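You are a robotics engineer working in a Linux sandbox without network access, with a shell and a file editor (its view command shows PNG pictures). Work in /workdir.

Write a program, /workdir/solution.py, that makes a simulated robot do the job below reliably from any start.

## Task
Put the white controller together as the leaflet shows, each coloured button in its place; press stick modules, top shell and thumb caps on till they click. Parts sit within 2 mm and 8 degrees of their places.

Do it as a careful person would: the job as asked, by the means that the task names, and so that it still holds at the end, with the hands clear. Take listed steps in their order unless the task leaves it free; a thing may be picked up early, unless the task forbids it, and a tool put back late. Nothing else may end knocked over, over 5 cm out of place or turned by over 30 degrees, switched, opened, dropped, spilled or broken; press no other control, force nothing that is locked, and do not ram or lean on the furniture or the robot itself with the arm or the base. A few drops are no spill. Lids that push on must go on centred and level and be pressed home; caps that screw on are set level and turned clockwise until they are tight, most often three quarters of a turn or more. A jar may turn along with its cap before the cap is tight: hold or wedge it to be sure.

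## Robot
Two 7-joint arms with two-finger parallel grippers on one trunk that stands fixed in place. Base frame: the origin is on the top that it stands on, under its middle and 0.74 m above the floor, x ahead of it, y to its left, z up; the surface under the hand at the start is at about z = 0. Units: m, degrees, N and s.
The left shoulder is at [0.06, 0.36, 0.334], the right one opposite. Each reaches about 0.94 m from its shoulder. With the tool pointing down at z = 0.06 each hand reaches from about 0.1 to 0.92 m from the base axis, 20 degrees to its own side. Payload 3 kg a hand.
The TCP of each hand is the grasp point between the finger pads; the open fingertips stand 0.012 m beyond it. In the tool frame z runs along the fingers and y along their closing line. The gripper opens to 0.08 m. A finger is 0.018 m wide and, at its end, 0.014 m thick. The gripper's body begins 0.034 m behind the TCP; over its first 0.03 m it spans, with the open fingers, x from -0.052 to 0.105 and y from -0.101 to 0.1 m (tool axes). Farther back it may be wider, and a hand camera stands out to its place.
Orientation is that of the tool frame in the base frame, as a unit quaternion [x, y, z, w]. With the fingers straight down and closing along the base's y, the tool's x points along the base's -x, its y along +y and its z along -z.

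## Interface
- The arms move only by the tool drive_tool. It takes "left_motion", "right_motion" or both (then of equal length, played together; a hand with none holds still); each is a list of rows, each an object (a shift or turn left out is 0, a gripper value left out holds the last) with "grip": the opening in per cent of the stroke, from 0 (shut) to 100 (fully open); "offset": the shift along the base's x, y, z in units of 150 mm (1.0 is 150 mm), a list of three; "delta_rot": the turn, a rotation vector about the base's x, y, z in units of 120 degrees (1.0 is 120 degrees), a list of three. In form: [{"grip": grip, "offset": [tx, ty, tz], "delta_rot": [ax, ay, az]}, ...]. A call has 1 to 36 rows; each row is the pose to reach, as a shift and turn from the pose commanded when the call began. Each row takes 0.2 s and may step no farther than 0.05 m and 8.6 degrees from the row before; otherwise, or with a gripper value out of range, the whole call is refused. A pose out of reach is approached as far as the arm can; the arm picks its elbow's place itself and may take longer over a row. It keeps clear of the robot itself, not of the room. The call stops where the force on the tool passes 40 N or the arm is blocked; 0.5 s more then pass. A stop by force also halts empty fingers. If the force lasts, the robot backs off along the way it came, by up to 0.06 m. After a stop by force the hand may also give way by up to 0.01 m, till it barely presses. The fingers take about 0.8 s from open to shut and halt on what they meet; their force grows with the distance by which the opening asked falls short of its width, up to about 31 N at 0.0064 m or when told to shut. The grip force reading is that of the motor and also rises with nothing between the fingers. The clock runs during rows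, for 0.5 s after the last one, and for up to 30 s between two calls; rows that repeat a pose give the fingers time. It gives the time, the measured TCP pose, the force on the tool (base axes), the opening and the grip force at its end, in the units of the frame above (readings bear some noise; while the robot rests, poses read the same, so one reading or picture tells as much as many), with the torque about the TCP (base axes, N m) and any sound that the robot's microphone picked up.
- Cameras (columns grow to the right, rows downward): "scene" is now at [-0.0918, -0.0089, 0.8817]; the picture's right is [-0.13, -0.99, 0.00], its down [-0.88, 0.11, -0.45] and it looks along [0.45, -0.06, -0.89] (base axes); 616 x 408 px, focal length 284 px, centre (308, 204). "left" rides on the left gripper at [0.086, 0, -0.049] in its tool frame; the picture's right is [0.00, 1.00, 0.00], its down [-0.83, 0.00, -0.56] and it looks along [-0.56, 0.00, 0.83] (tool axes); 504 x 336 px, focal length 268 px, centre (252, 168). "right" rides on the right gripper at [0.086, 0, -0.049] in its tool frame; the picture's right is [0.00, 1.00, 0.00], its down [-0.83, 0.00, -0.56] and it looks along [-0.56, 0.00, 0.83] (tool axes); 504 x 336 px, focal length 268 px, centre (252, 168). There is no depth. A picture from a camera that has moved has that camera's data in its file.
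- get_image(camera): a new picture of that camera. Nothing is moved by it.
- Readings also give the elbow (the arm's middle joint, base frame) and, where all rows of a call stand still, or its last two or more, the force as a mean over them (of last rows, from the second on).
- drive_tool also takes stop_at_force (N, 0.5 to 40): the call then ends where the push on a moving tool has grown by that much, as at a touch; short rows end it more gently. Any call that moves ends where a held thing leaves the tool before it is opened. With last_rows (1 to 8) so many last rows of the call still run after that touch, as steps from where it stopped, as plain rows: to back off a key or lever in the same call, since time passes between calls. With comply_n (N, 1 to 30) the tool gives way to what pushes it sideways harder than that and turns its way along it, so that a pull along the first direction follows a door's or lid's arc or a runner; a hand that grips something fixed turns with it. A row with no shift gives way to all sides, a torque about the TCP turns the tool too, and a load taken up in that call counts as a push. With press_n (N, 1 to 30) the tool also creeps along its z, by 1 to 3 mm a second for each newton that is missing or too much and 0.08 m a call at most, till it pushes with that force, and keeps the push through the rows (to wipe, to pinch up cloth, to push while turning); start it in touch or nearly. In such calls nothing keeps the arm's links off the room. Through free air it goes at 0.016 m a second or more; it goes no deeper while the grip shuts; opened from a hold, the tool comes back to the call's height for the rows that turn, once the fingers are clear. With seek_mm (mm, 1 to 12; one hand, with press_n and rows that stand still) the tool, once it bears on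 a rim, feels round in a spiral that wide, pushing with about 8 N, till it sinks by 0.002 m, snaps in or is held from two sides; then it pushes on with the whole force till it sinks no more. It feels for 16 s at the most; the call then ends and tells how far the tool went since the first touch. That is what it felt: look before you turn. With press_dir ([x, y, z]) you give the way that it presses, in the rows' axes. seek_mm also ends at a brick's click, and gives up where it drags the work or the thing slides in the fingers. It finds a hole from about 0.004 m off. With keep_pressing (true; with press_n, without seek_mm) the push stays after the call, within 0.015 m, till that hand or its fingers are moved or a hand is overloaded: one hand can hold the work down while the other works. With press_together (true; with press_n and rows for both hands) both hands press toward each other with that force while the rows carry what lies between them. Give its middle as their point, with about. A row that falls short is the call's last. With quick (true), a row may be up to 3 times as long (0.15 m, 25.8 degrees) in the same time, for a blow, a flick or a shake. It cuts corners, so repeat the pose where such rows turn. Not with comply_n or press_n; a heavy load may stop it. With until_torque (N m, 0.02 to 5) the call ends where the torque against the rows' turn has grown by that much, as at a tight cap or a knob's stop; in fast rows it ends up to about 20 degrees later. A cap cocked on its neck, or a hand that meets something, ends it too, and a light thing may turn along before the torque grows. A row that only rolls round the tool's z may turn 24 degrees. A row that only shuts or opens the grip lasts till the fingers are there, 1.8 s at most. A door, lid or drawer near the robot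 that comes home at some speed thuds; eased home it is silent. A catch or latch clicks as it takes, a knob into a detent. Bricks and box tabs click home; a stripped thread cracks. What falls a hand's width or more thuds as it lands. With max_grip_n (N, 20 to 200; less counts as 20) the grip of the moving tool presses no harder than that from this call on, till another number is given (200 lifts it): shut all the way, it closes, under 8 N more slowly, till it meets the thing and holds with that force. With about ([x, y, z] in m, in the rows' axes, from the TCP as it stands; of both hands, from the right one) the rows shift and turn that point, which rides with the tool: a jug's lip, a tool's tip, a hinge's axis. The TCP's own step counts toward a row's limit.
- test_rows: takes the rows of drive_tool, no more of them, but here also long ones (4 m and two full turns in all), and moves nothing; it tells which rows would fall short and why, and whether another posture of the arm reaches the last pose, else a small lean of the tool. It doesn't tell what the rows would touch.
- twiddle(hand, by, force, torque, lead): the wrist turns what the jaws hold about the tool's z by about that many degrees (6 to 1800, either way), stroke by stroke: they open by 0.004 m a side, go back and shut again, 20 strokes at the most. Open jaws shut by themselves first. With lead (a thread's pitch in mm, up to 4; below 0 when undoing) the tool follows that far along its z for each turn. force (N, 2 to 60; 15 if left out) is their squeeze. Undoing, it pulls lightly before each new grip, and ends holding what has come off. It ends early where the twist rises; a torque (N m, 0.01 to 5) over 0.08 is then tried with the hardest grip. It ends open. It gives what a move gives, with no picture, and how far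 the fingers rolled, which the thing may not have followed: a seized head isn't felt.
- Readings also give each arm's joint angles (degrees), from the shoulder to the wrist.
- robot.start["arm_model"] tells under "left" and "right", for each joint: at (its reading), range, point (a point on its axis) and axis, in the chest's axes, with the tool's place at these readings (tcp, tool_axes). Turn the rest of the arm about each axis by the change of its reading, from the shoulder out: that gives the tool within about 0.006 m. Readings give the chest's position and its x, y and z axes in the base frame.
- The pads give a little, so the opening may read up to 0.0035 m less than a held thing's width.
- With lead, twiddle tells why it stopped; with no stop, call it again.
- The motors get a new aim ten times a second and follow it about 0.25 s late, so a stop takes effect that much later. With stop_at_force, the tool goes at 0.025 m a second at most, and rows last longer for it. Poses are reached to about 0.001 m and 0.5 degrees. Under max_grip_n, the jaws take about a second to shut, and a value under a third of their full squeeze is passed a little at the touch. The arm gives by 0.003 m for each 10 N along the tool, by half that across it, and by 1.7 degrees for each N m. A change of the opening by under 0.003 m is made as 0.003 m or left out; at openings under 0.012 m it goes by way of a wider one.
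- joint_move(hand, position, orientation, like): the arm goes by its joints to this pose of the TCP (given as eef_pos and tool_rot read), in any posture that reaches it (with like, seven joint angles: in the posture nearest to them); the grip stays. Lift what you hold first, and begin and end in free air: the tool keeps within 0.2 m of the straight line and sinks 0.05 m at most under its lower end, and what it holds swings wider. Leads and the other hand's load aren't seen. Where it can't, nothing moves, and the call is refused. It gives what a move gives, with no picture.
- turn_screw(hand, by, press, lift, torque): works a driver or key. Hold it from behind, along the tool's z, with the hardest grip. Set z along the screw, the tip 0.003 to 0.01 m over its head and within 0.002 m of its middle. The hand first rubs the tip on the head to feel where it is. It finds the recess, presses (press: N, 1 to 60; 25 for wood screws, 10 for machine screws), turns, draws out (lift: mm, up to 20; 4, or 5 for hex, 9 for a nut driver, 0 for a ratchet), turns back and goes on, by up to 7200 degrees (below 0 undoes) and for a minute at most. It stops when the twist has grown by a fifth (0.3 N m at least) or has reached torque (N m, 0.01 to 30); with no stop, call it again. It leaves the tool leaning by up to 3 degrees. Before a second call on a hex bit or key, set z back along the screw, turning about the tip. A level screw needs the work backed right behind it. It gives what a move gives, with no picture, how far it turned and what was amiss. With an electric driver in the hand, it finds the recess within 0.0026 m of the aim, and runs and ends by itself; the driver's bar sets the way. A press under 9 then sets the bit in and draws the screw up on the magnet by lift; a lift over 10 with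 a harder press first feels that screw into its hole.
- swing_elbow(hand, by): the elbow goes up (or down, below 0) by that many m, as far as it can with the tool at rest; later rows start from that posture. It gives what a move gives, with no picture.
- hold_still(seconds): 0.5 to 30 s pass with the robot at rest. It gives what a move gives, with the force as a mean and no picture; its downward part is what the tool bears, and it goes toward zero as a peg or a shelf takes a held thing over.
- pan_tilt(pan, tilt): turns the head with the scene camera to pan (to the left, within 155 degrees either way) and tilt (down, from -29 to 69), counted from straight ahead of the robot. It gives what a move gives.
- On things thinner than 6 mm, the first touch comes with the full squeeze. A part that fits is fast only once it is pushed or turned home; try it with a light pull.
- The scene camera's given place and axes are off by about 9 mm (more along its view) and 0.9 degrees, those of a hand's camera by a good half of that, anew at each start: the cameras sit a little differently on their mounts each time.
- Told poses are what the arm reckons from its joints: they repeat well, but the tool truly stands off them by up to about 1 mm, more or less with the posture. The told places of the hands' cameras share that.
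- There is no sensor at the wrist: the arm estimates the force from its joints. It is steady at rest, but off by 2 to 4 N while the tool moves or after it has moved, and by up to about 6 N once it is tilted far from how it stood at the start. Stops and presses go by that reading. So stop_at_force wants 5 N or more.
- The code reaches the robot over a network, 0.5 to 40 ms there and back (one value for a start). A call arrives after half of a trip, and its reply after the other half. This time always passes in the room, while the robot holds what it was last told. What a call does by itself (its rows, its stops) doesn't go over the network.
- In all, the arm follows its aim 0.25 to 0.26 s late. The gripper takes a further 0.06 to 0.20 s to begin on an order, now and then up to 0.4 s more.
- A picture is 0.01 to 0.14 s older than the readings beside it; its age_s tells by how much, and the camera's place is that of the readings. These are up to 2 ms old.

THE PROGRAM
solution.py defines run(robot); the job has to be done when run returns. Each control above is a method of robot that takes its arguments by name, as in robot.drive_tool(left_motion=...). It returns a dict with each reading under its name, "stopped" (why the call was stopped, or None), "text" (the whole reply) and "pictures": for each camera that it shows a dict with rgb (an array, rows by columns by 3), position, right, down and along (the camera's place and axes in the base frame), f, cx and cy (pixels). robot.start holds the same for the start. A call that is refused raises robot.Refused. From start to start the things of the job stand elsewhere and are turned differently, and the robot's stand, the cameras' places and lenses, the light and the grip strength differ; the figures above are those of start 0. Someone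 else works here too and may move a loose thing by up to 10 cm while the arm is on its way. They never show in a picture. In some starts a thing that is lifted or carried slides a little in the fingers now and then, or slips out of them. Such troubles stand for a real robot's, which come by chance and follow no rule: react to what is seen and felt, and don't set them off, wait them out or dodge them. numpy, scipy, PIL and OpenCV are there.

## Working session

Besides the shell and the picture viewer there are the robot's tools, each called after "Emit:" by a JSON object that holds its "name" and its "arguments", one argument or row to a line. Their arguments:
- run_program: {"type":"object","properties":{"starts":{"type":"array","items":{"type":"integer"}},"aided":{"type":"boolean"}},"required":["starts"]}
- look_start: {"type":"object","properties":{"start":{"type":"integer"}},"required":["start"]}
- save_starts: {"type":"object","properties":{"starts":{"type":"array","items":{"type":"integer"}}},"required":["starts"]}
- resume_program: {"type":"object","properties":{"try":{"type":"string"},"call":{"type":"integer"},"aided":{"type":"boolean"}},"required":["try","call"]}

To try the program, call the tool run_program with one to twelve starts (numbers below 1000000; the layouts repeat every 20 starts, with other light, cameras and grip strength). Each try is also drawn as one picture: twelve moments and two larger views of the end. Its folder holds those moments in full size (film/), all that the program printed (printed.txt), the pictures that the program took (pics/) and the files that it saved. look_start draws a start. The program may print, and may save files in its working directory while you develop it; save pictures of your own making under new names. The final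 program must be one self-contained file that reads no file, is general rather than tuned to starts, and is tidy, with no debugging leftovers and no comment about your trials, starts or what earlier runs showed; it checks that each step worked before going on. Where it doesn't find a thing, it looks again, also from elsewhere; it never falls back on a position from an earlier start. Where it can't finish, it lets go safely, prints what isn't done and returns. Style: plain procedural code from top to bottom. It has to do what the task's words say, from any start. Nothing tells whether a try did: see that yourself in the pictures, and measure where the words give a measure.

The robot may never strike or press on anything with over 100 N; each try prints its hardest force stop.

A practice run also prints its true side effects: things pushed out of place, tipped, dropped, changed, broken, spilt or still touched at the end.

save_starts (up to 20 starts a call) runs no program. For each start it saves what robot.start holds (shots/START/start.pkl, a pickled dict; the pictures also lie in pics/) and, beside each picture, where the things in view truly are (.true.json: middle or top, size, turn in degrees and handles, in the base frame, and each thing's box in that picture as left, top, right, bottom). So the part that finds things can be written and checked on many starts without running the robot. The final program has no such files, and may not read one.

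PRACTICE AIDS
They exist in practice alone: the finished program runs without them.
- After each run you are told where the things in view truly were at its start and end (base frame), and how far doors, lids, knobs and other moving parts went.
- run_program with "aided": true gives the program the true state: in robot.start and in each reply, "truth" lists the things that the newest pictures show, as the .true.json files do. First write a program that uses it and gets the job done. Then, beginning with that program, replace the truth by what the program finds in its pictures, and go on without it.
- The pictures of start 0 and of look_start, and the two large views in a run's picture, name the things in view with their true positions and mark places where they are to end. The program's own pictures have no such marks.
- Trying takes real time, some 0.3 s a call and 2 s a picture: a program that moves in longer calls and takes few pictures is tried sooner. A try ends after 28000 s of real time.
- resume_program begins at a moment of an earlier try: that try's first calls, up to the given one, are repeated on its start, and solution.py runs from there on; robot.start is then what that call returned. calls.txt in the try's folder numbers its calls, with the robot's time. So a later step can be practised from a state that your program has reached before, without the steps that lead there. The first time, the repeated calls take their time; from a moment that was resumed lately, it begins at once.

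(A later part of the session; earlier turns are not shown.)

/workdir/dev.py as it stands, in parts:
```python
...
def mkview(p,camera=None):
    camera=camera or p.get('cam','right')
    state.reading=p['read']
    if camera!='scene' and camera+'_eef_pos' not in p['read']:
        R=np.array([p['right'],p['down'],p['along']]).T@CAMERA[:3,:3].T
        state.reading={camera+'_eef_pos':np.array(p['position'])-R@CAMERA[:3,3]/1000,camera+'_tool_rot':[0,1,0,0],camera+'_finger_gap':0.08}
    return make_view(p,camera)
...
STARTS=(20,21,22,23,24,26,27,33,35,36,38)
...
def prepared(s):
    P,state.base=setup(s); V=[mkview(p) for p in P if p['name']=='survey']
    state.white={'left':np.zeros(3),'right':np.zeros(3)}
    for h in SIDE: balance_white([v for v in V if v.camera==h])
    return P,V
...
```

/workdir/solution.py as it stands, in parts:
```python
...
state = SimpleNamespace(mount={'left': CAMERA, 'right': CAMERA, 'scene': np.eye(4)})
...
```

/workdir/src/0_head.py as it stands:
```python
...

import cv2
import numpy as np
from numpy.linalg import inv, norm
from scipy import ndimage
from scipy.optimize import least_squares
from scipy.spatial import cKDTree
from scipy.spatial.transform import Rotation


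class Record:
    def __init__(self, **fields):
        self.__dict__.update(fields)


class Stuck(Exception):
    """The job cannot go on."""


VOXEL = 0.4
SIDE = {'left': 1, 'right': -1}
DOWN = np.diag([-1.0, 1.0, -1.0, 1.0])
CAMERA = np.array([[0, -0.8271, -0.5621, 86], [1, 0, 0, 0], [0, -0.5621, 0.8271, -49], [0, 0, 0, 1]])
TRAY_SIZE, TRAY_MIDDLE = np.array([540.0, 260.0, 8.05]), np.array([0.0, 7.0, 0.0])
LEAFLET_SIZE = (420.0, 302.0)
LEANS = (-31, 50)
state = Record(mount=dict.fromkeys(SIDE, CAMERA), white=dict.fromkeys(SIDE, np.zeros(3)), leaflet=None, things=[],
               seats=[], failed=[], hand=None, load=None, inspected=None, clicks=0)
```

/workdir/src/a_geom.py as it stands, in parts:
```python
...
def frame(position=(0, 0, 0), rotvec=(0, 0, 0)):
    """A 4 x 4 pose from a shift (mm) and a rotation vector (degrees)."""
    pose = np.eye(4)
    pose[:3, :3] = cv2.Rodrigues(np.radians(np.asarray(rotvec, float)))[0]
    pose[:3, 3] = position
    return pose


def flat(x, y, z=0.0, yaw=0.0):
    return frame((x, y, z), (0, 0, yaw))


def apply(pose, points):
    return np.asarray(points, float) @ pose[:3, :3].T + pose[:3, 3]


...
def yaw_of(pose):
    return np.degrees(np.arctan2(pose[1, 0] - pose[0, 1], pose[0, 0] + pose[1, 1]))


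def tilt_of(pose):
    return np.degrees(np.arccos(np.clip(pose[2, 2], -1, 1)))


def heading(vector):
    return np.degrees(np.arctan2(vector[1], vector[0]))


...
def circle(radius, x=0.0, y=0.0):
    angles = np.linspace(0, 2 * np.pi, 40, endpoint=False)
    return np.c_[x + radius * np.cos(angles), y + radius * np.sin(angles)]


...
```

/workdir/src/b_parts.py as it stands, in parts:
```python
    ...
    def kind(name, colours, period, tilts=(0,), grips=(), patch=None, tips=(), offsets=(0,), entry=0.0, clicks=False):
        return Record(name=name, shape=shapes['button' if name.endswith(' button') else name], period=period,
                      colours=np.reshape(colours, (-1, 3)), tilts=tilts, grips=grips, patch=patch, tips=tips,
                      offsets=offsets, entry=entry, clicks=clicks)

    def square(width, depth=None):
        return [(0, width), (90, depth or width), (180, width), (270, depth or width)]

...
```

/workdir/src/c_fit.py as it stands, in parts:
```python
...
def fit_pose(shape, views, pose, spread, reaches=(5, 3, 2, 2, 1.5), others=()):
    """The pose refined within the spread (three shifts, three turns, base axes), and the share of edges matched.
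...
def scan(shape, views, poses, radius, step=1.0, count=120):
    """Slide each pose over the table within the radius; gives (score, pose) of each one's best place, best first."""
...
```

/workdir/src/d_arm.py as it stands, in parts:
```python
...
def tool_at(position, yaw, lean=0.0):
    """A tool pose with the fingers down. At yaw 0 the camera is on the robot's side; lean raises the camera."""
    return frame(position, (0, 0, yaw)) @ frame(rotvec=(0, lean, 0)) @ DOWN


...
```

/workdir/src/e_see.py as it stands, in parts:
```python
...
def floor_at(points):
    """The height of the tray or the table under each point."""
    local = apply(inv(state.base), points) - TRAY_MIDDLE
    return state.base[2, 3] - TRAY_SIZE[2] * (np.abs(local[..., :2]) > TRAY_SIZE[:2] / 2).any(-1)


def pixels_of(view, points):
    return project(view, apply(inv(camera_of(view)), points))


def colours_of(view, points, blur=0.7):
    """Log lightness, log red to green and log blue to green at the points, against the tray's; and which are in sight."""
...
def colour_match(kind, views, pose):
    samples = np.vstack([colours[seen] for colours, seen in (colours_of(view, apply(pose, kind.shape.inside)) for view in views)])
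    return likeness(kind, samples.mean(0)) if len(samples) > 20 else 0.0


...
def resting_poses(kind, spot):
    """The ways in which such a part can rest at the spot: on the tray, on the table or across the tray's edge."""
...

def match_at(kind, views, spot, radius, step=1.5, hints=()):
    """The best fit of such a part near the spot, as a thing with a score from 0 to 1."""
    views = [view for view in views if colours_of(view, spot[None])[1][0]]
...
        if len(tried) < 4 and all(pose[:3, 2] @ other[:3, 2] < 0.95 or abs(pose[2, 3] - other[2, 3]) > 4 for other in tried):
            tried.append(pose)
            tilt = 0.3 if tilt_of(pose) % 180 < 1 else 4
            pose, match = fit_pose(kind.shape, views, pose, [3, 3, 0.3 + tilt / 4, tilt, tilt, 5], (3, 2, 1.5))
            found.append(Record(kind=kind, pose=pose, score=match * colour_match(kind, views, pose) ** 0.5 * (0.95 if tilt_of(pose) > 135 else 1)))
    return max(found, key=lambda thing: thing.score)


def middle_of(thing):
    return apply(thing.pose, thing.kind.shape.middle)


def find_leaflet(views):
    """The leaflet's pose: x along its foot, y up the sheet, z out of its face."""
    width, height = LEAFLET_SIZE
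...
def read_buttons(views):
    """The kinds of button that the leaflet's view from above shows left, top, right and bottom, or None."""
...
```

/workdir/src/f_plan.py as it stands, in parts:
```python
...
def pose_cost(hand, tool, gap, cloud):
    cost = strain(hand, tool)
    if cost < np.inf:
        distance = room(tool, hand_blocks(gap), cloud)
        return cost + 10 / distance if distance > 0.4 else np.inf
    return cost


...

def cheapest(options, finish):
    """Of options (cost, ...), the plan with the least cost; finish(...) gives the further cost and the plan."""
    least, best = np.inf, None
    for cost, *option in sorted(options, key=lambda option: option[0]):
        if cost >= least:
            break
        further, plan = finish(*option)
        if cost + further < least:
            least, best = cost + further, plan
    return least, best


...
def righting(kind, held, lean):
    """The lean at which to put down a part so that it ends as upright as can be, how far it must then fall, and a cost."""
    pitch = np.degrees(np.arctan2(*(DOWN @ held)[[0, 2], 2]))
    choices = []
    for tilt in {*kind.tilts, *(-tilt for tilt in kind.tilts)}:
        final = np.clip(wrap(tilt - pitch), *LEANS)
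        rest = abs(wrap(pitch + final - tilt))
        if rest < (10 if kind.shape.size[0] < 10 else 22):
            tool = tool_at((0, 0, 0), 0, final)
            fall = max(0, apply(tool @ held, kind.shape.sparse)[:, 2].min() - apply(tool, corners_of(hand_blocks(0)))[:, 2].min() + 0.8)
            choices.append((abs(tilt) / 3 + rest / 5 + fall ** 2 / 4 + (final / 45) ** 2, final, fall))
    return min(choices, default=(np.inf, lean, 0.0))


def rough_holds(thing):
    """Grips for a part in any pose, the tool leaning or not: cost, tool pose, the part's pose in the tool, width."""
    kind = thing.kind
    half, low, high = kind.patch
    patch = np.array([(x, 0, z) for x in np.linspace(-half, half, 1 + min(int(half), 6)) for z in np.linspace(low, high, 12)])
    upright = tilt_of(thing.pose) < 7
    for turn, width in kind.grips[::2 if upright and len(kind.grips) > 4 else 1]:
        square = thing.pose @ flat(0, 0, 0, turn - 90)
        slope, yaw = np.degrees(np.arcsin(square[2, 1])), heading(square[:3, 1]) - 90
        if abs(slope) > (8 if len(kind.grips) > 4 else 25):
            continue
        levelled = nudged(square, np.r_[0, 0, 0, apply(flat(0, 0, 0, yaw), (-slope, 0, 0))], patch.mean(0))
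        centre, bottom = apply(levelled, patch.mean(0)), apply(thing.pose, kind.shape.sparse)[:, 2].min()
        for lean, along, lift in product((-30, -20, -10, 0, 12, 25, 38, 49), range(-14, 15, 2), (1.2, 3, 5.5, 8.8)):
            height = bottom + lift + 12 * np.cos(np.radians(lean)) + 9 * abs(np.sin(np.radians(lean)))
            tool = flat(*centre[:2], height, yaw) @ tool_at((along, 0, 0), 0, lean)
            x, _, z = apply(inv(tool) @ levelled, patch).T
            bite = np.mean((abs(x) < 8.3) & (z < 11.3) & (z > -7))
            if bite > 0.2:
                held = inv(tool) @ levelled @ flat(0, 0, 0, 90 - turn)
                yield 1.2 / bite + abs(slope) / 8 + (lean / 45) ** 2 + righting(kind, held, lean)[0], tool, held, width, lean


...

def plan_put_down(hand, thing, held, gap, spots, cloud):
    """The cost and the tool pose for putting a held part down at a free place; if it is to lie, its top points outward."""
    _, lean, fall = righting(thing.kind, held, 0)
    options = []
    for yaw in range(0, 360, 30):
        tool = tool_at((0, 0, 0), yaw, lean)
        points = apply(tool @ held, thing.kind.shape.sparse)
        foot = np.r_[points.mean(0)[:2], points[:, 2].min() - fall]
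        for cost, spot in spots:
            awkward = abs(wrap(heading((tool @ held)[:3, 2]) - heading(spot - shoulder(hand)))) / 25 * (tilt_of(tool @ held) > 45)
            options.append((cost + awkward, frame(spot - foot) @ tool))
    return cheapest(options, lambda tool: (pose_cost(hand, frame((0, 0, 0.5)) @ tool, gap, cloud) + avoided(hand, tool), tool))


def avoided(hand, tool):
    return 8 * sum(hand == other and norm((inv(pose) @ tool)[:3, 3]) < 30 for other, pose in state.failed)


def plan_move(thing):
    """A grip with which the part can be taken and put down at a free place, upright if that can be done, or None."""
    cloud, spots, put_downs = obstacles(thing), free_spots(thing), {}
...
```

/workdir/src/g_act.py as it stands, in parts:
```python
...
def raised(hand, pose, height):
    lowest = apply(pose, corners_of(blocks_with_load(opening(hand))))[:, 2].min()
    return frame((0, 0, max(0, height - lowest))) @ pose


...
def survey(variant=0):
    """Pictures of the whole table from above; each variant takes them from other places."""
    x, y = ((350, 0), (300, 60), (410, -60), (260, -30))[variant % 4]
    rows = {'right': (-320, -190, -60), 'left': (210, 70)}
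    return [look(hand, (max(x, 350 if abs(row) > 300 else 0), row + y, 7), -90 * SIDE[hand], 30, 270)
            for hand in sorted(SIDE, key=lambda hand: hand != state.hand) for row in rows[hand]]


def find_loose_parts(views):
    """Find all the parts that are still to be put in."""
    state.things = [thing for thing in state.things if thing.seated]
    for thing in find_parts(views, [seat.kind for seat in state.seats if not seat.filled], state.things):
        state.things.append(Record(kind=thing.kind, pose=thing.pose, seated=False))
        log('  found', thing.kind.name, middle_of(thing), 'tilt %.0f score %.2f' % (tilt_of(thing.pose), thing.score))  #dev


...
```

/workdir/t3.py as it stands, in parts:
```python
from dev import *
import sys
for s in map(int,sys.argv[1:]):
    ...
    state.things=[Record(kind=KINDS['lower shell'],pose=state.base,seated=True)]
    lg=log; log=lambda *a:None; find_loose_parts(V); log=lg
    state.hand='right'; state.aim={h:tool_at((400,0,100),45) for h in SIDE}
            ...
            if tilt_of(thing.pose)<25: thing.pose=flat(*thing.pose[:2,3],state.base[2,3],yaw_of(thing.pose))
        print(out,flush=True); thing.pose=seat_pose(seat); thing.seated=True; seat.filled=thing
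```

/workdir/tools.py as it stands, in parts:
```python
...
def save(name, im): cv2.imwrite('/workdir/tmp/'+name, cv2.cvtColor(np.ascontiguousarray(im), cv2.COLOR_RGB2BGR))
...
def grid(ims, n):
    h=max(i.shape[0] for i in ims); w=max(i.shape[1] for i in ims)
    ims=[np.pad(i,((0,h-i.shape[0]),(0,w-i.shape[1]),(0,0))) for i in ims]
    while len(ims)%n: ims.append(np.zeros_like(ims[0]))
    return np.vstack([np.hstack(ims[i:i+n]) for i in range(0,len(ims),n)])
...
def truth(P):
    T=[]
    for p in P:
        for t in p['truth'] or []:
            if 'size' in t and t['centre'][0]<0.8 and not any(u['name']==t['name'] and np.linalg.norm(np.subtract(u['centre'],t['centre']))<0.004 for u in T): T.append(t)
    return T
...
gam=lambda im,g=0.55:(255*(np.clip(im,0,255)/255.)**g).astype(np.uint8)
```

```bash
cd /workdir && python - <<'E'
s=open('/workdir/src/f_plan.py').read()
a=s.index('def plan_put_down'); b=s.index('def avoided')
s=s[:a]+'''def plan_put_down(hand, thing, held, gap, spots, cloud):
    """The cost and the tool pose for putting a held part down at a free place; if it is to lie, where it can be raised."""
    def finish(tool, spot):
        cost = pose_cost(hand, frame((0, 0, 0.5)) @ tool, gap, cloud) + avoided(hand, tool)
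        if cost < np.inf and tilt_of(tool @ held) > 45:
            cost += min(pose_cost(other, tool_at(spot + (0, 0, 18), heading((tool @ held)[:3, 2]) + flip, lean), gap + 15, cloud)
                        for other in SIDE for flip, lean in zip((180, 0), LEANS))
        return cost, tool

    _, lean, fall = righting(thing.kind, held, 0)
    options = []
    for yaw in range(0, 360, 30):
        tool = tool_at((0, 0, 0), yaw, lean)
        points = apply(tool @ held, thing.kind.shape.sparse)
        foot = np.r_[points.mean(0)[:2], points[:, 2].min() - fall]
        options += [(cost, frame(spot - foot) @ tool, spot) for cost, spot in spots]
    return cheapest(options, finish)


'''+s[b:]
s=s.replace("(-30, -20, -10, 0, 12, 25, 38, 49)","(-32, -22, -11, 0, 13, 26, 39, 51)")
s=s.replace("def cheapest(options, finish):","def cheapest(options, finish, slack=1.0):").replace("if cost >= least:","if cost + slack >= least:")
s=s.replace("rest / 5 + fall","(rest / 11) ** 2 + fall")
open('/workdir/src/f_plan.py','w').write(s)
s=open('/workdir/src/0_head.py').read()
s=s.replace("LEANS = (-31, 50)","LEANS = (-32, 51)")
open('/workdir/src/0_head.py','w').write(s)
s=open('/workdir/t3.py').read()
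s=s.replace("lg=log; log=lambda *a:None; find_loose_parts(V); log=lg","find_loose_parts(V)").replace("import sys","import sys, dev\ndev.log=lambda *a:None")
s=s.replace("print(out,flush=True)","(print(out,flush=True) if k or not plan or 'v' in sys.argv[0] else None)")
open('/workdir/t3.py','w').write(s)
E
(python t3.py 24 21 26 27 20 22 > tmp/a.txt 2>&1 & python t3.py 35 33 36 38 23 > tmp/b.txt 2>&1; wait); cat tmp/a.txt tmp/b.txt | cut -c1-250
```

```text
24 ['teal button', 'yellow button', 'purple button', 'orange button']
  motor         [500. -18.] t90 | r yaw -9 lean -11 room 6.6 => [ 419. -134.] yaw 120 lean -11 tilt 90 fall 0.0 5s | r yaw 120 lean 51 room 7.9 => [ 420. -155.] yaw 120 lean -32 tilt 7 fall 0.9 0s | r yaw 120 lean 0 room 20.0 -> yaw 90 room 3.9 held 
  module        [320. -76.] t91 | l yaw -173 lean 39 room 3.5 => [386. -90.] yaw -180 lean -32 tilt 20 fall 0.7 1s | l yaw -180 lean 0 room 20.0 -> yaw -180 room 10.2 held [-0. 18.] 0s
  direction pad [ 485. -192.] t26 | l yaw -2 lean 0 room 5.4 => [ 417. -151.] yaw -120 lean -26 tilt 0 fall 0.0 0s | l yaw -120 lean 0 room 20.0 -> yaw -90 room 7.1 held [ 0. 18.] 0s
21 ['teal button', 'yellow button', 'purple button', 'orange button']
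  battery       [ 468. -274.] t0 | r yaw 41 lean 0 room 7.0 => [ 446. -290.] yaw 0 lean -0 tilt 0 fall 0.0 0s | l yaw -90 lean 0 room 11.5 -> yaw -180 room 2.1 held [ 0. 16.] 0s
  module        [ 308. -183.] t89 | l yaw -149 lean -22 room 9.0 => [ 395. -215.] yaw -120 lean 51 tilt 16 fall 0.0 0s | l yaw -120 lean 0 room 20.0 -> yaw -90 room 11.3 held [ 0. 18.] 0s
/workdir/src/f_plan.py:130: RuntimeWarning: invalid value encountered in arcsin
  slope, yaw = np.degrees(np.arcsin(square[2, 1])), heading(square[:3, 1]) - 90
  orange button [413. -40.] t180 | l yaw -135 lean -32 room 5.4 => [ 393. -233.] yaw -150 lean 51 tilt 97 fall 1.2 14s | l yaw -150 lean 0 room 20.0 => [ 377. -251.] yaw -120 lean 7 tilt 90 fall 0.0 3s | l yaw -120 lean -32 room 17.8 => [ 389. -255.]
26 ['teal button', 'yellow button', 'purple button', 'orange button']
  motor         [505. -15.] t89 | r yaw -1 lean -11 room 13.6 => [400. -93.] yaw 90 lean -10 tilt 90 fall 0.0 7s | r yaw 90 lean 51 room 7.6 => [402. -93.] yaw 120 lean -32 tilt 7 fall 0.9 0s | r yaw 120 lean 0 room 20.0 -> yaw 91 room 3.9 held [ 0. 
  module        [324. -77.] t90 | l yaw -145 lean 39 room 4.6 => [ 346. -113.] yaw -210 lean -32 tilt 19 fall 0.0 0s | l yaw -210 lean 0 room 20.0 -> yaw -179 room 10.0 held [-0. 18.] 0s
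  module        [ 288. -157.] t99 | r yaw -53 lean -32 room 6.4 => [ 307. -200.] yaw 60 lean 51 tilt 16 fall 0.2 0s | l yaw -120 lean 0 room 20.0 -> yaw -89 room 9.9 held [-0. 18.] 0s
  direction pad [ 163. -253.] t0 | l yaw -94 lean -11 room 7.1 => [ 320. -212.] yaw -120 lean -11 tilt 0 fall 0.0 1s | l yaw -120 lean 0 room 20.0 -> yaw -89 room 6.9 held [ 0. 18.] 0s
27 ['teal button', 'yellow button', 'purple button', 'orange button']
20 ['teal button', 'yellow button', 'purple button', 'orange button']
  battery       [454. -48.] t0 | r yaw 14 lean 0 room 14.4 => [431. -27.] yaw 0 lean -0 tilt 0 fall 0.0 0s | r yaw 90 lean 0 room 11.8 -> yaw 181 room 2.1 held [-0. 16.] 0s
  board         [271. 226.] t0 NO PLAN
  module        [ 294. -130.] t96 | r yaw 129 lean 51 room 2.8 => [ 350. -114.] yaw 150 lean -32 tilt 13 fall 0.0 0s | r yaw 150 lean 0 room 20.0 -> yaw 91 room 11.2 held [-0. 18.] 0s
  module        [ 324. -181.] t92 | l yaw -128 lean 39 room 20.0 => [ 370. -169.] yaw -180 lean -32 tilt 21 fall 0.5 0s | l yaw -180 lean 0 room 20.0 -> yaw -89 room 9.9 held [-0. 18.] 0s
  button pad    [ 483. -221.] t16 | l yaw -4 lean 13 room 5.2 => [ 388. -188.] yaw 0 lean -3 tilt 0 fall 0.0 0s | l yaw -0 lean 0 room 15.5 -> yaw -89 room 4.9 held [ 0. 15.] 0s
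  yellow button [397. 102.] t180 | r yaw 135 lean -32 room 11.3 => [ 381. -141.] yaw 90 lean 51 tilt 97 fall 1.2 30s | r yaw 90 lean 0 room 20.0 => [ 381. -127.] yaw 60 lean 7 tilt 90 fall 0.0 3s | l yaw -120 lean 51 room 20.0 => [ 391. -148.] yaw -1
22 ['teal button', 'yellow button', 'purple button', 'orange button']
  button pad    [ 487. -227.] t16 | r yaw 34 lean 0 room 2.9 => [ 412. -168.] yaw 150 lean -11 tilt 0 fall 0.0 1s | r yaw 150 lean 0 room 20.0 -> yaw 90 room 4.9 held [-0. 15.] 0s
35 ['teal button', 'yellow button', 'purple button', 'orange button']
  board         [295. 232.] t4 NO PLAN
  module        [328. -87.] t91 | r yaw 233 lean -22 room 10.3 => [ 339. -204.] yaw 90 lean 51 tilt 18 fall 0.0 0s | l yaw -90 lean 0 room 20.0 -> yaw -90 room 9.8 held [-0. 18.] 0s
  orange button [482.  14.] t90 | l yaw -3 lean 0 room 5.0 => [414. -99.] yaw -120 lean -0 tilt 90 fall 0.0 15s | l yaw -120 lean 51 room 20.0 => [ 389. -130.] yaw -180 lean -32 tilt 7 fall 0.4 0s | l yaw -180 lean 0 room 20.0 -> yaw -180 room 1.5 he
Traceback (most recent call last):
  File "/workdir/t3.py", line 6, in <module>
    state.leaflet,m=find_leaflet(L[:2]); b=read_buttons(L); print(s,[k.name for k in b]); state.seats=make_seats(b)
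                                                                                     ^
TypeError: 'NoneType' object is not iterable
```

```bash
cd /workdir && python - <<'E'
s=open('/workdir/src/e_see.py').read()
a=s.index('def match_at'); b=s.index('def middle_of')
s=s[:a]+'''def match_at(kind, views, spot, radius, step=1.5, hints=()):
    """The best fit of such a part near the spot, as a thing with a score from 0 to 1."""
    views = [view for view in views if colours_of(view, spot[None])[1][0]]
    found, tried = [Record(kind=kind, pose=flat(*spot), score=0.0)], []
    for _, pose in scan(kind.shape, views, [*hints, *resting_poses(kind, spot)], radius, step) if views else ():
        if len(tried) < 5 and all(pose[:3, 2] @ other[:3, 2] < 0.95 or abs(pose[2, 3] - other[2, 3]) > 4 for other in tried):
            tried.append(pose)
            tilt = 0.3 if tilt_of(pose) % 180 < 1 else 4
            pose, match = fit_pose(kind.shape, views, pose, [3, 3, 0.3 + tilt / 4, tilt, tilt, 5], (3, 2, 1.5))
            floor = floor_at(apply(pose, kind.shape.middle))
            if tilt_of(pose) < 5 and abs(pose[2, 3] - floor) < 2:
                pose = flat(*pose[:2, 3], floor, yaw_of(pose))
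            score = match * colour_match(kind, views, pose) ** 0.5 * (0.85 if tilt_of(pose) > 135 else 1)
            found.append(Record(kind=kind, pose=pose, score=score))
    state.tries = found  #dev
    return max(found, key=lambda thing: thing.score)


'''+s[b:]
open('/workdir/src/e_see.py','w').write(s)
s=open('/workdir/src/f_plan.py').read()
s=s.replace("np.degrees(np.arcsin(square[2, 1]))","np.degrees(np.arctan2(square[2, 1], norm(square[:2, 1])))")
open('/workdir/src/f_plan.py','w').write(s)
E
cat > t2.py <<'E'
from dev import *
for s in STARTS:
    P,V=prepared(s); L=[mkview(p) for p in P if p['name'] in('leaflet','dots')]
    state.leaflet,m=find_leaflet(L[:2]); print(s,round(m,2),state.leaflet[:3,3],end=' '); b=read_buttons(L)
E
python t2.py
```

```text
20 0.66 [519.91  49.24   0.69] dots 0.9303087720342123 (0, 1, 2, 3) 0.38565872476482943
21 0.63 [520.63 -99.29   0.5 ] dots 0.9067512139142311 (0, 1, 2, 3) 0.39271129711299935
22 0.6 [516.05  47.37   1.22] dots 0.8689774824714332 (0, 1, 2, 3) 0.34525294525604827
23 0.6 [504.56  64.91   1.81] dots 1.0076027054620673 (0, 1, 2, 3) 0.39419552899576504
24 0.67 [514.46  15.71   1.58] dots 0.9226072736677795 (0, 1, 2, 3) 0.3720144438137609
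26 0.55 [522.78  -9.8    1.26] dots 0.815403516013175 (0, 1, 2, 3) 0.3351862596542178
27 0.67 [522.4  -10.02   1.01] dots 0.9019790672487787 (0, 1, 2, 3) 0.37940641833294786
33 0.44 [527.96  37.25   1.16] dots 0.10579418843136466 (0, 1, 2, 3) 0.09224898862241442
35 0.65 [520.47  23.29   1.37] dots 0.8944943150730874 (0, 1, 2, 3) 0.348617096913479
36 0.56 [525.78  55.67  -0.79] dots 0.9232028028809048 (0, 1, 2, 3) 0.36936075075577024
38 0.71 [466.18  30.5    1.73] dots 0.9000462295738791 (0, 1, 2, 3) 0.3620561078427923
```

```bash
cd /workdir && cat > t2.py <<'E'
from dev import *
import dev
s=33
P,V=prepared(s); L=[mkview(p) for p in P if p['name'] in('leaflet','dots')]
print([(t['centre'],t['yaw']) for t in truth(survey(13)) if 'leaf' in t['name']], state.base[:3,3])
state.leaflet,m=find_leaflet(L[:2]); print(yaw_of(state.leaflet))
ims=[]
for v in L:
    im=gam(v.rgb).copy()
    pts=[(x,y,0) for x in (-210,-100.8,0,100.8,210) for y in range(0,302,5)]+[(x,y,0) for y in (0,97,185,272,302) for x in range(-210,210,5)]+[(129.5,64.5,0)]
    for p in pixels_of(v,apply(state.leaflet,pts)): cv2.circle(im,p.round().astype(int).tolist(),1,(255,0,0),-1)
    ims.append(im[::-1,::-1])
save('o.png',grid(ims,3))
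E
python t2.py
```

```text
[([0.621, 0.034, 0.133], -90.0)] [337.95  30.1    7.16]
-90.77057825082431
```

View /workdir/tmp/o.png

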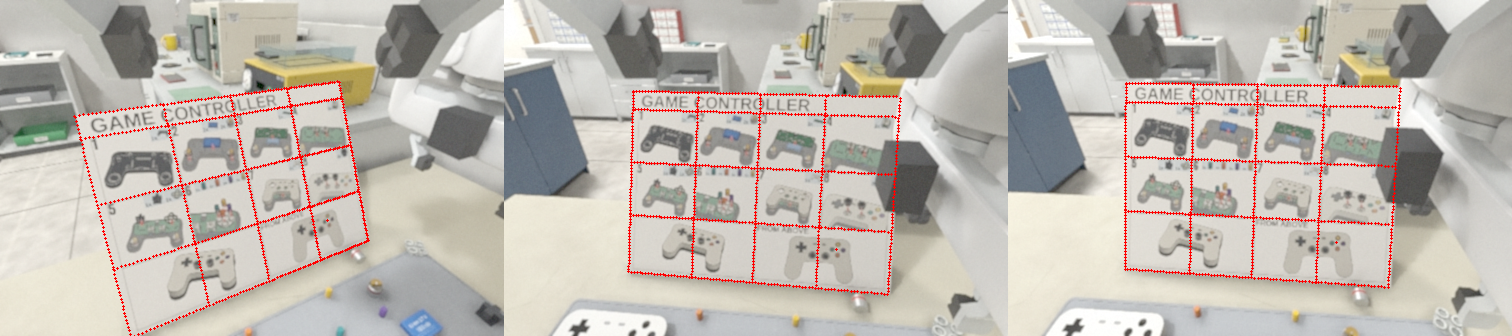

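```bash
cd /workdir; ls; cat mk.sh; wc -l src/*.py
```

```text
ba.py
cal.pkl
cal0.npy
dev.py
exp
lib0.py
lib1.py
m1.py
m2.py
m3.py
mk.sh
mount008.npy
mount009.npy
pics
rec.py
runs
shots
solution.py
src
start0
sweep.py
t0.py
t1.py
t2.py
t3.py
tmp
tools.py
#!/bin/bash
# usage: mk.sh [final | experiment.py] -> solution.py
cd /workdir
if [ "$1" = final ]; then (for f in src/[0a-y]_*.py; do cat $f; echo; echo; done) | grep -v '#dev$' | python -c "import sys;print(sys.stdin.read().rstrip())" > solution.py
else (for f in src/[0a-y]_*.py; do cat $f; echo; echo; done; cat rec.py $1) > solution.py; fi
python -c "import ast;ast.parse(open('solution.py').read())"
   29 src/0_head.py
  133 src/a_geom.py
   27 src/b_models.py
   29 src/b_parts.py
  163 src/c_fit.py
  138 src/d_arm.py
  183 src/e_see.py
  198 src/f_plan.py
  325 src/g_act.py
  102 src/h_job.py
 1327 total
```

```bash
cd /workdir/src; cat 0_head.py a_geom.py b_models.py b_parts.py
```

```text
from itertools import permutations, product

import cv2
import numpy as np
from numpy.linalg import inv, norm
from scipy import ndimage
from scipy.optimize import least_squares
from scipy.spatial import cKDTree
from scipy.spatial.transform import Rotation


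class Record:
    def __init__(self, **fields):
        self.__dict__.update(fields)


class Stuck(Exception):
    """The job cannot go on."""


VOXEL = 0.4
SIDE = {'left': 1, 'right': -1}
DOWN = np.diag([-1.0, 1.0, -1.0, 1.0])
CAMERA = np.array([[0, -0.8271, -0.5621, 86], [1, 0, 0, 0], [0, -0.5621, 0.8271, -49], [0, 0, 0, 1]])
TRAY_SIZE, TRAY_MIDDLE = np.array([540.0, 260.0, 8.05]), np.array([0.0, 7.0, 0.0])
LEAFLET_SIZE = (420.0, 302.0)
LEANS = (-32, 51)
state = Record(mount=dict.fromkeys(SIDE, CAMERA), white=dict.fromkeys(SIDE, np.zeros(3)), leaflet=None, things=[],
               seats=[], failed=[], hand=None, load=None, inspected=None, clicks=0)
# ---------------------------------------------------------------- geometry

def frame(position=(0, 0, 0), rotvec=(0, 0, 0)):
    """A 4 x 4 pose from a shift (mm) and a rotation vector (degrees)."""
    pose = np.eye(4)
    pose[:3, :3] = cv2.Rodrigues(np.radians(np.asarray(rotvec, float)))[0]
    pose[:3, 3] = position
    return pose


def flat(x, y, z=0.0, yaw=0.0):
    return frame((x, y, z), (0, 0, yaw))


def apply(pose, points):
    return np.asarray(points, float) @ pose[:3, :3].T + pose[:3, 3]


def rotvec_of(pose):
    return Rotation.from_matrix(pose[:3, :3]).as_rotvec(degrees=True)


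def yaw_of(pose):
    return np.degrees(np.arctan2(pose[1, 0] - pose[0, 1], pose[0, 0] + pose[1, 1]))


def tilt_of(pose):
    return np.degrees(np.arccos(np.clip(pose[2, 2], -1, 1)))


def heading(vector):
    return np.degrees(np.arctan2(vector[1], vector[0]))


def wrap(angle, period=360.0):
    return (angle + period / 2) % period - period / 2


def unit(vectors):
    return vectors / np.maximum(norm(vectors, axis=-1, keepdims=True), 1e-9)


def nudged(pose, change, pivot=(0, 0, 0)):
    """The pose shifted by change[:3] and turned by change[3:6] about one of its own points, in the outer axes."""
    centre = apply(pose, pivot)
    return frame(centre + change[:3], change[3:6]) @ frame(-centre) @ pose


# ---------------------------------------------------------------- shapes of the parts

def rounded(corners):
    """The outline through corners (x, y, radius), listed anticlockwise."""
    corners = np.array(corners, float)
    points = []
    for before, (x, y, radius), after in zip(np.roll(corners, 1, 0), corners, np.roll(corners, -1, 0)):
        into, out = unit(np.array([x, y]) - before[:2]), unit(after[:2] - [x, y])
        bend = wrap(heading(out) - heading(into))
        inward = np.sign(bend) * np.array([-into[1], into[0]])
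        centre = [x, y] - into * radius * np.tan(np.radians(abs(bend)) / 2) + inward * radius
        for share in np.linspace(0, 1, int(abs(bend) / 10) + 2 if radius else 1):
            angle = np.radians(heading(-inward) + share * bend)
            points.append(centre + radius * np.array([np.cos(angle), np.sin(angle)]))
    points = np.array(points)
    return points[norm(points - np.roll(points, 1, 0), axis=1) > 0.02]


def circle(radius, x=0.0, y=0.0):
    angles = np.linspace(0, 2 * np.pi, 40, endpoint=False)
    return np.c_[x + radius * np.cos(angles), y + radius * np.sin(angles)]


def box(width, depth, x=0.0, y=0.0, yaw=0.0, radius=0.0):
    points = rounded([(i * width / 2, j * depth / 2, radius) for i, j in ((1, -1), (1, 1), (-1, 1), (-1, -1))])
    return points @ flat(0, 0, 0, yaw)[:2, :2].T + [x, y]


def cross(reach, half, x=0.0):
    arm = np.array([[reach, -half], [reach, half], [half, half]])
    return np.vstack([arm @ flat(0, 0, 0, yaw)[:2, :2].T for yaw in (0, 90, 180, 270)]) + [x, 4 if x else 0]


def inset(outline, by):
    along = unit(unit(np.roll(outline, -1, 0) - outline) + unit(outline - np.roll(outline, 1, 0)))
    return outline + by * np.c_[-along[:, 1], along[:, 0]]


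def ribs(x, y, span, length, low, high, yaw=0.0):
    """The four ribs of a square socket, their middles span apart."""
    return [(box(1.5, length, *apply(flat(x, y, 0, yaw + side), (span / 2, 0, 0))[:2], yaw + side), low, high)
            for side in (0, 90, 180, 270)]


def edge_samples(solid, spacing):
    """Rows of point, tangent, the normals of the two faces that meet there, and whether they meet sharply."""
    outline, low, high, rise, bevel = (*solid, 0.0, 0.0)[:5]
    sides = unit(np.roll(outline, -1, 0) - outline) @ [[0, -1, 0], [1, 0, 0]]
    up = np.tile([0.0, 0.0, 1.0], (len(outline), 1))
    slopes = unit(sides * rise + up * bevel)
    rims = [(outline, low, sides, -up), (inset(outline, bevel), high, slopes if rise else sides, up)]
    rows = []
    for rim, z, first, second in rims + ([(outline, high - rise, sides, slopes)] if rise else []):
        loop = np.c_[np.vstack([rim, rim[:1]]), np.full(len(rim) + 1, z)]
        lengths = np.r_[0, np.cumsum(norm(np.diff(loop, axis=0), axis=1))]
        for s in np.arange(spacing / 2, lengths[-1], spacing):
            k = np.searchsorted(lengths, s) - 1
            tangent = unit(loop[k + 1] - loop[k])
            rows.append(np.r_[loop[k] + tangent * (s - lengths[k]), tangent, first[k], second[k], first[k] @ second[k] < 0.8])
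    for corner, side, before in zip(outline, sides, np.roll(sides, 1, 0)):
        for z in np.arange(low + 0.9, high - rise - 0.5, spacing) if high - low > 2.5 else ():
            rows.append(np.r_[corner, z, 0, 0, 1, side, before, side @ before < 0.8])
    return np.array(rows)


def build(solids, spacing=1.0):
    """Edge samples and a voxel grid of a part made of prisms: (outline, low, high), and for a bevelled top also
    the bevel's height and width. Clockwise outlines are holes."""
    rows = np.vstack([edge_samples(solid, spacing) for solid in solids])
    least, most = rows[:, :3].min(0), rows[:, :3].max(0)
    grid = np.zeros(((most - least + 2) / VOXEL).astype(int)[::-1], np.uint8)
    for solid in solids:
        outline, low, high, rise, bevel = (*solid, 0.0, 0.0)[:5]
        filled = cv2.contourArea(outline.astype(np.float32), True) > 0
        for z, layer in zip(least[2] - 1 + VOXEL * np.arange(len(grid)), grid):
            if low - VOXEL / 2 <= z <= high + VOXEL / 2:
                cut = inset(outline, np.interp(z, [high - rise, high], [0, bevel])) if rise else outline
                cv2.fillPoly(layer, [np.round((cut - least[:2] + 1) / VOXEL * 16).astype(np.int32)], int(filled), shift=4)
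    grid = ndimage.binary_erosion(grid)
    inside = np.argwhere(grid)
    inside = np.random.default_rng(0).choice(inside, 80)[:, ::-1] * VOXEL + least - 1
    sparse = rows[np.unique(np.round(rows[:, :3] / 2), axis=0, return_index=True)[1], :3]
    return Record(points=rows[:, :3], tangents=rows[:, 3:6], first=rows[:, 6:9], second=rows[:, 9:12],
                           sharp=rows[:, 12] > 0, grid=grid, corner=least - 1, inside=inside, sparse=sparse,
                           middle=(least + most) / 2, size=most - least, radius=norm((most - least)[:2]) / 2)
def make_shapes():
    half = [(35.6, -29, 8), (45.0, -77.3, 18.95), (82.3, -70.0, 18.95), (70, -6.5, 20), (70, 29, 17)]
    outline = rounded(half + [(-x, y, radius) for x, y, radius in half[::-1]])
    lower = [(outline, 0, 12.6), (inset(outline, 2.4)[::-1], 2.9, 12.6)]
    for x in (-58.5, 58.5):
        lower += [(circle(12.6, x, -48), 2.9, 8.5), (circle(10.5, x, -48)[::-1], 2.9, 8.5, 0.8, 0.7)]
    lower += [(circle(3.5, x, y), 2.9, 13.7) for x, y in ((-54, 9), (54, 9), (-31.8, -18), (31.8, -18))]
    lower += [(circle(3.9, x, 20), 2.9, 13.7) for x in (-30, 24)] + [(circle(1.5, x, 20), 13.7, 19.5) for x in (-30, 24)]
    lower += [(box(32, 1.4, 0, y), 2.9, 6.2) for y in (-19.3, 13.3)] + [(box(1.4, 21, x, -3), 2.9, 6.2) for x in (-24.6, 24.6)]
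    lower += [(box(14, 2, 0, -25.3), 9.3, 16.6)] + [(box(12, 2, x, 25.2), 9.3, 16.6) for x in (-44, 44)] + [(box(2, 12, x, 3), 9.3, 16.6) for x in (-66.1, 66.1)]
    top = [(outline, 0, 18.3), (cross(12.8, 4.7, -42)[::-1], 15.7, 18.3)] + [(circle(7.9, x, -13)[::-1], 15.7, 18.3) for x in (-15, 15)]
    top += [(circle(5.5, x, y)[::-1], 15.7, 18.3) for x, y in ((29.5, 4), (54.5, 4), (42, 16.5), (42, -8.5))]
    board = [(box(126.3, 46.3, 0, 0.22, radius=10), 1.3, 3.6)] + [(circle(2.1, x, 20)[::-1], 1.3, 3.6) for x in (-30, 24)]
    board += ribs(-42, 4, 24.6, 15, 3.6, 6.1) + ribs(-15, -13, 18.3, 11, 3.6, 5.6) + ribs(15, -13, 18.3, 11, 3.6, 5.6) + ribs(42, 4, 35.4, 14, 3.6, 6.1, 45)
    board += [(box(11, 11, -3, 11), 3.6, 4.2), (box(9, 6, -3, 20), 3.6, 4.6), (box(60, 20), 0, 1.3)]
    weight = circle(8.4)[np.r_[-11:12]] + 0.0
    weight[[0, -1], 0] = -2.0
    motor = [(circle(10), 0, 18, 0.7, 0.7), (circle(10.02), 10.5, 14.2), (weight, 19, 23.5)]
    module = [(box(16, 16), 0, 11.5), (box(9, 16.1), 3, 10), (box(16.1, 9), 3, 10), (box(12, 12), 11.5, 12), (circle(3.4), 12, 15.5), (circle(2.0), 15.5, 22)]
    pad = [(box(32.7, 32.7, yaw=45, radius=7.4), 0, 2)]
    for x, y in ((12.5, 0), (0, 12.5), (-12.5, 0), (0, -12.5)):
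        pad += [(circle(7.2, x, y), 2, 6.3), (circle(5.0, x, y)[::-1], 2, 6.3, 0.8, 0.7)]
    return {'lower shell': build(lower, 2.0), 'top shell': build(top, 2.0), 'board': build(board, 1.5),
            'battery': build([(box(46, 30, radius=0.5), 0, 8)]), 'motor': build(motor), 'module': build(module, 0.7),
            'direction pad': build([(box(22.2, 22.2, radius=1.5), 0, 2.5), (cross(12, 4), 2.5, 18.5)]), 'button pad': build(pad),
            'button': build([(circle(4.5), 0, 17, 2.0, 1.0)], 0.7),
            'cap': build([(circle(6), 0, 10), (circle(9.5), 10, 14.4, 1.5, 1.4)], 0.7)}
def make_kinds():
    """The kinds of part. colours: see colours_of; period: the turn that leaves the part alike; tilts: those at which
    it can rest; grips: direction and width; patch: half width, foot and top of the face that the fingers press on;
    tips and offsets: where the fingertips may be when it is put in; entry: the height from which it engages."""
    shapes, all_round = make_shapes(), range(0, 360, 15)

    def kind(name, colours, period, tilts=(0,), grips=(), patch=None, tips=(), offsets=(0,), entry=0.0, clicks=False):
        return Record(name=name, shape=shapes['button' if name.endswith(' button') else name], period=period,
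                      colours=np.reshape(colours, (-1, 3)), tilts=tilts, grips=grips, patch=patch, tips=tips,
                      offsets=offsets, entry=entry, clicks=clicks)

    def square(width, depth=None):
        return [(0, width), (90, depth or width), (180, width), (270, depth or width)]

    hues = {'teal': (-0.65, -0.72, 0), 'yellow': (-0.45, 0.25, -1.24), 'purple': (-0.55, 0.31, 0.63), 'orange': (-0.6, 0.61, -0.7)}
    kinds = [
        kind('lower shell', (-0.9, 0, 0), 360),
        kind('top shell', (0.3, 0.04, -0.07), 360, (0,), [(90, 58), (270, 58)], (15, 0, 18), (6,), (0, 14, -14), 8, True),
        kind('board', (-0.6, -0.6, -0.34), 360, (0,), [(90, 46.3), (270, 46.3)], (30, 1.3, 3.6), (0.8,), (20, -20, 26, -26), 6.5),
        kind('battery', (-0.3, -0.4, 0.42), 180, (0,), square(46, 30), (15, 0, 8), (4,), (0, 4, -4), 3.5),
        kind('motor', [(-0.25, 0.2, -0.45), (-0.2, 0.15, -0.25), (-0.1, 0.15, -0.1)], 360, (0, 90),
             [(turn, 20) for turn in all_round], (0, 0, 18), (11,), (0, 3, -3), 6),
        kind('module', [(-0.05, 0.01, -0.08), (-0.1, -0.12, -0.15)], 90, (0, 90), square(16), (8, 0, 11.5), (3.5, 6), (0, 3, -3), 3, True),
        kind('direction pad', (-0.8, 0.02, 0), 90, (0, 90, 180), square(24), (4, 2.5, 18.5), (6, 10), (0, 3, -3), 3),
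        kind('button pad', (0.15, 0.02, -0.07), 90, (0, 180), square(39.4), (0, 0, 6.3), (3,), (0, 3, -3), 3),
        kind('cap', (-1.25, 0.03, -0.02), 15, (0, 71, 180), [(turn, 19) for turn in all_round], (0, 9, 13), (6, 8.5), (0, 2, -2), 7, True)]
    kinds += [kind(hue + ' button', colour, 15, (0, 90, 180), [(turn, 9) for turn in all_round], (0, 0, 15), (7, 10),
                   (0, 3.5, -3.5), 5) for hue, colour in hues.items()]
    return {kind.name: kind for kind in kinds}
```

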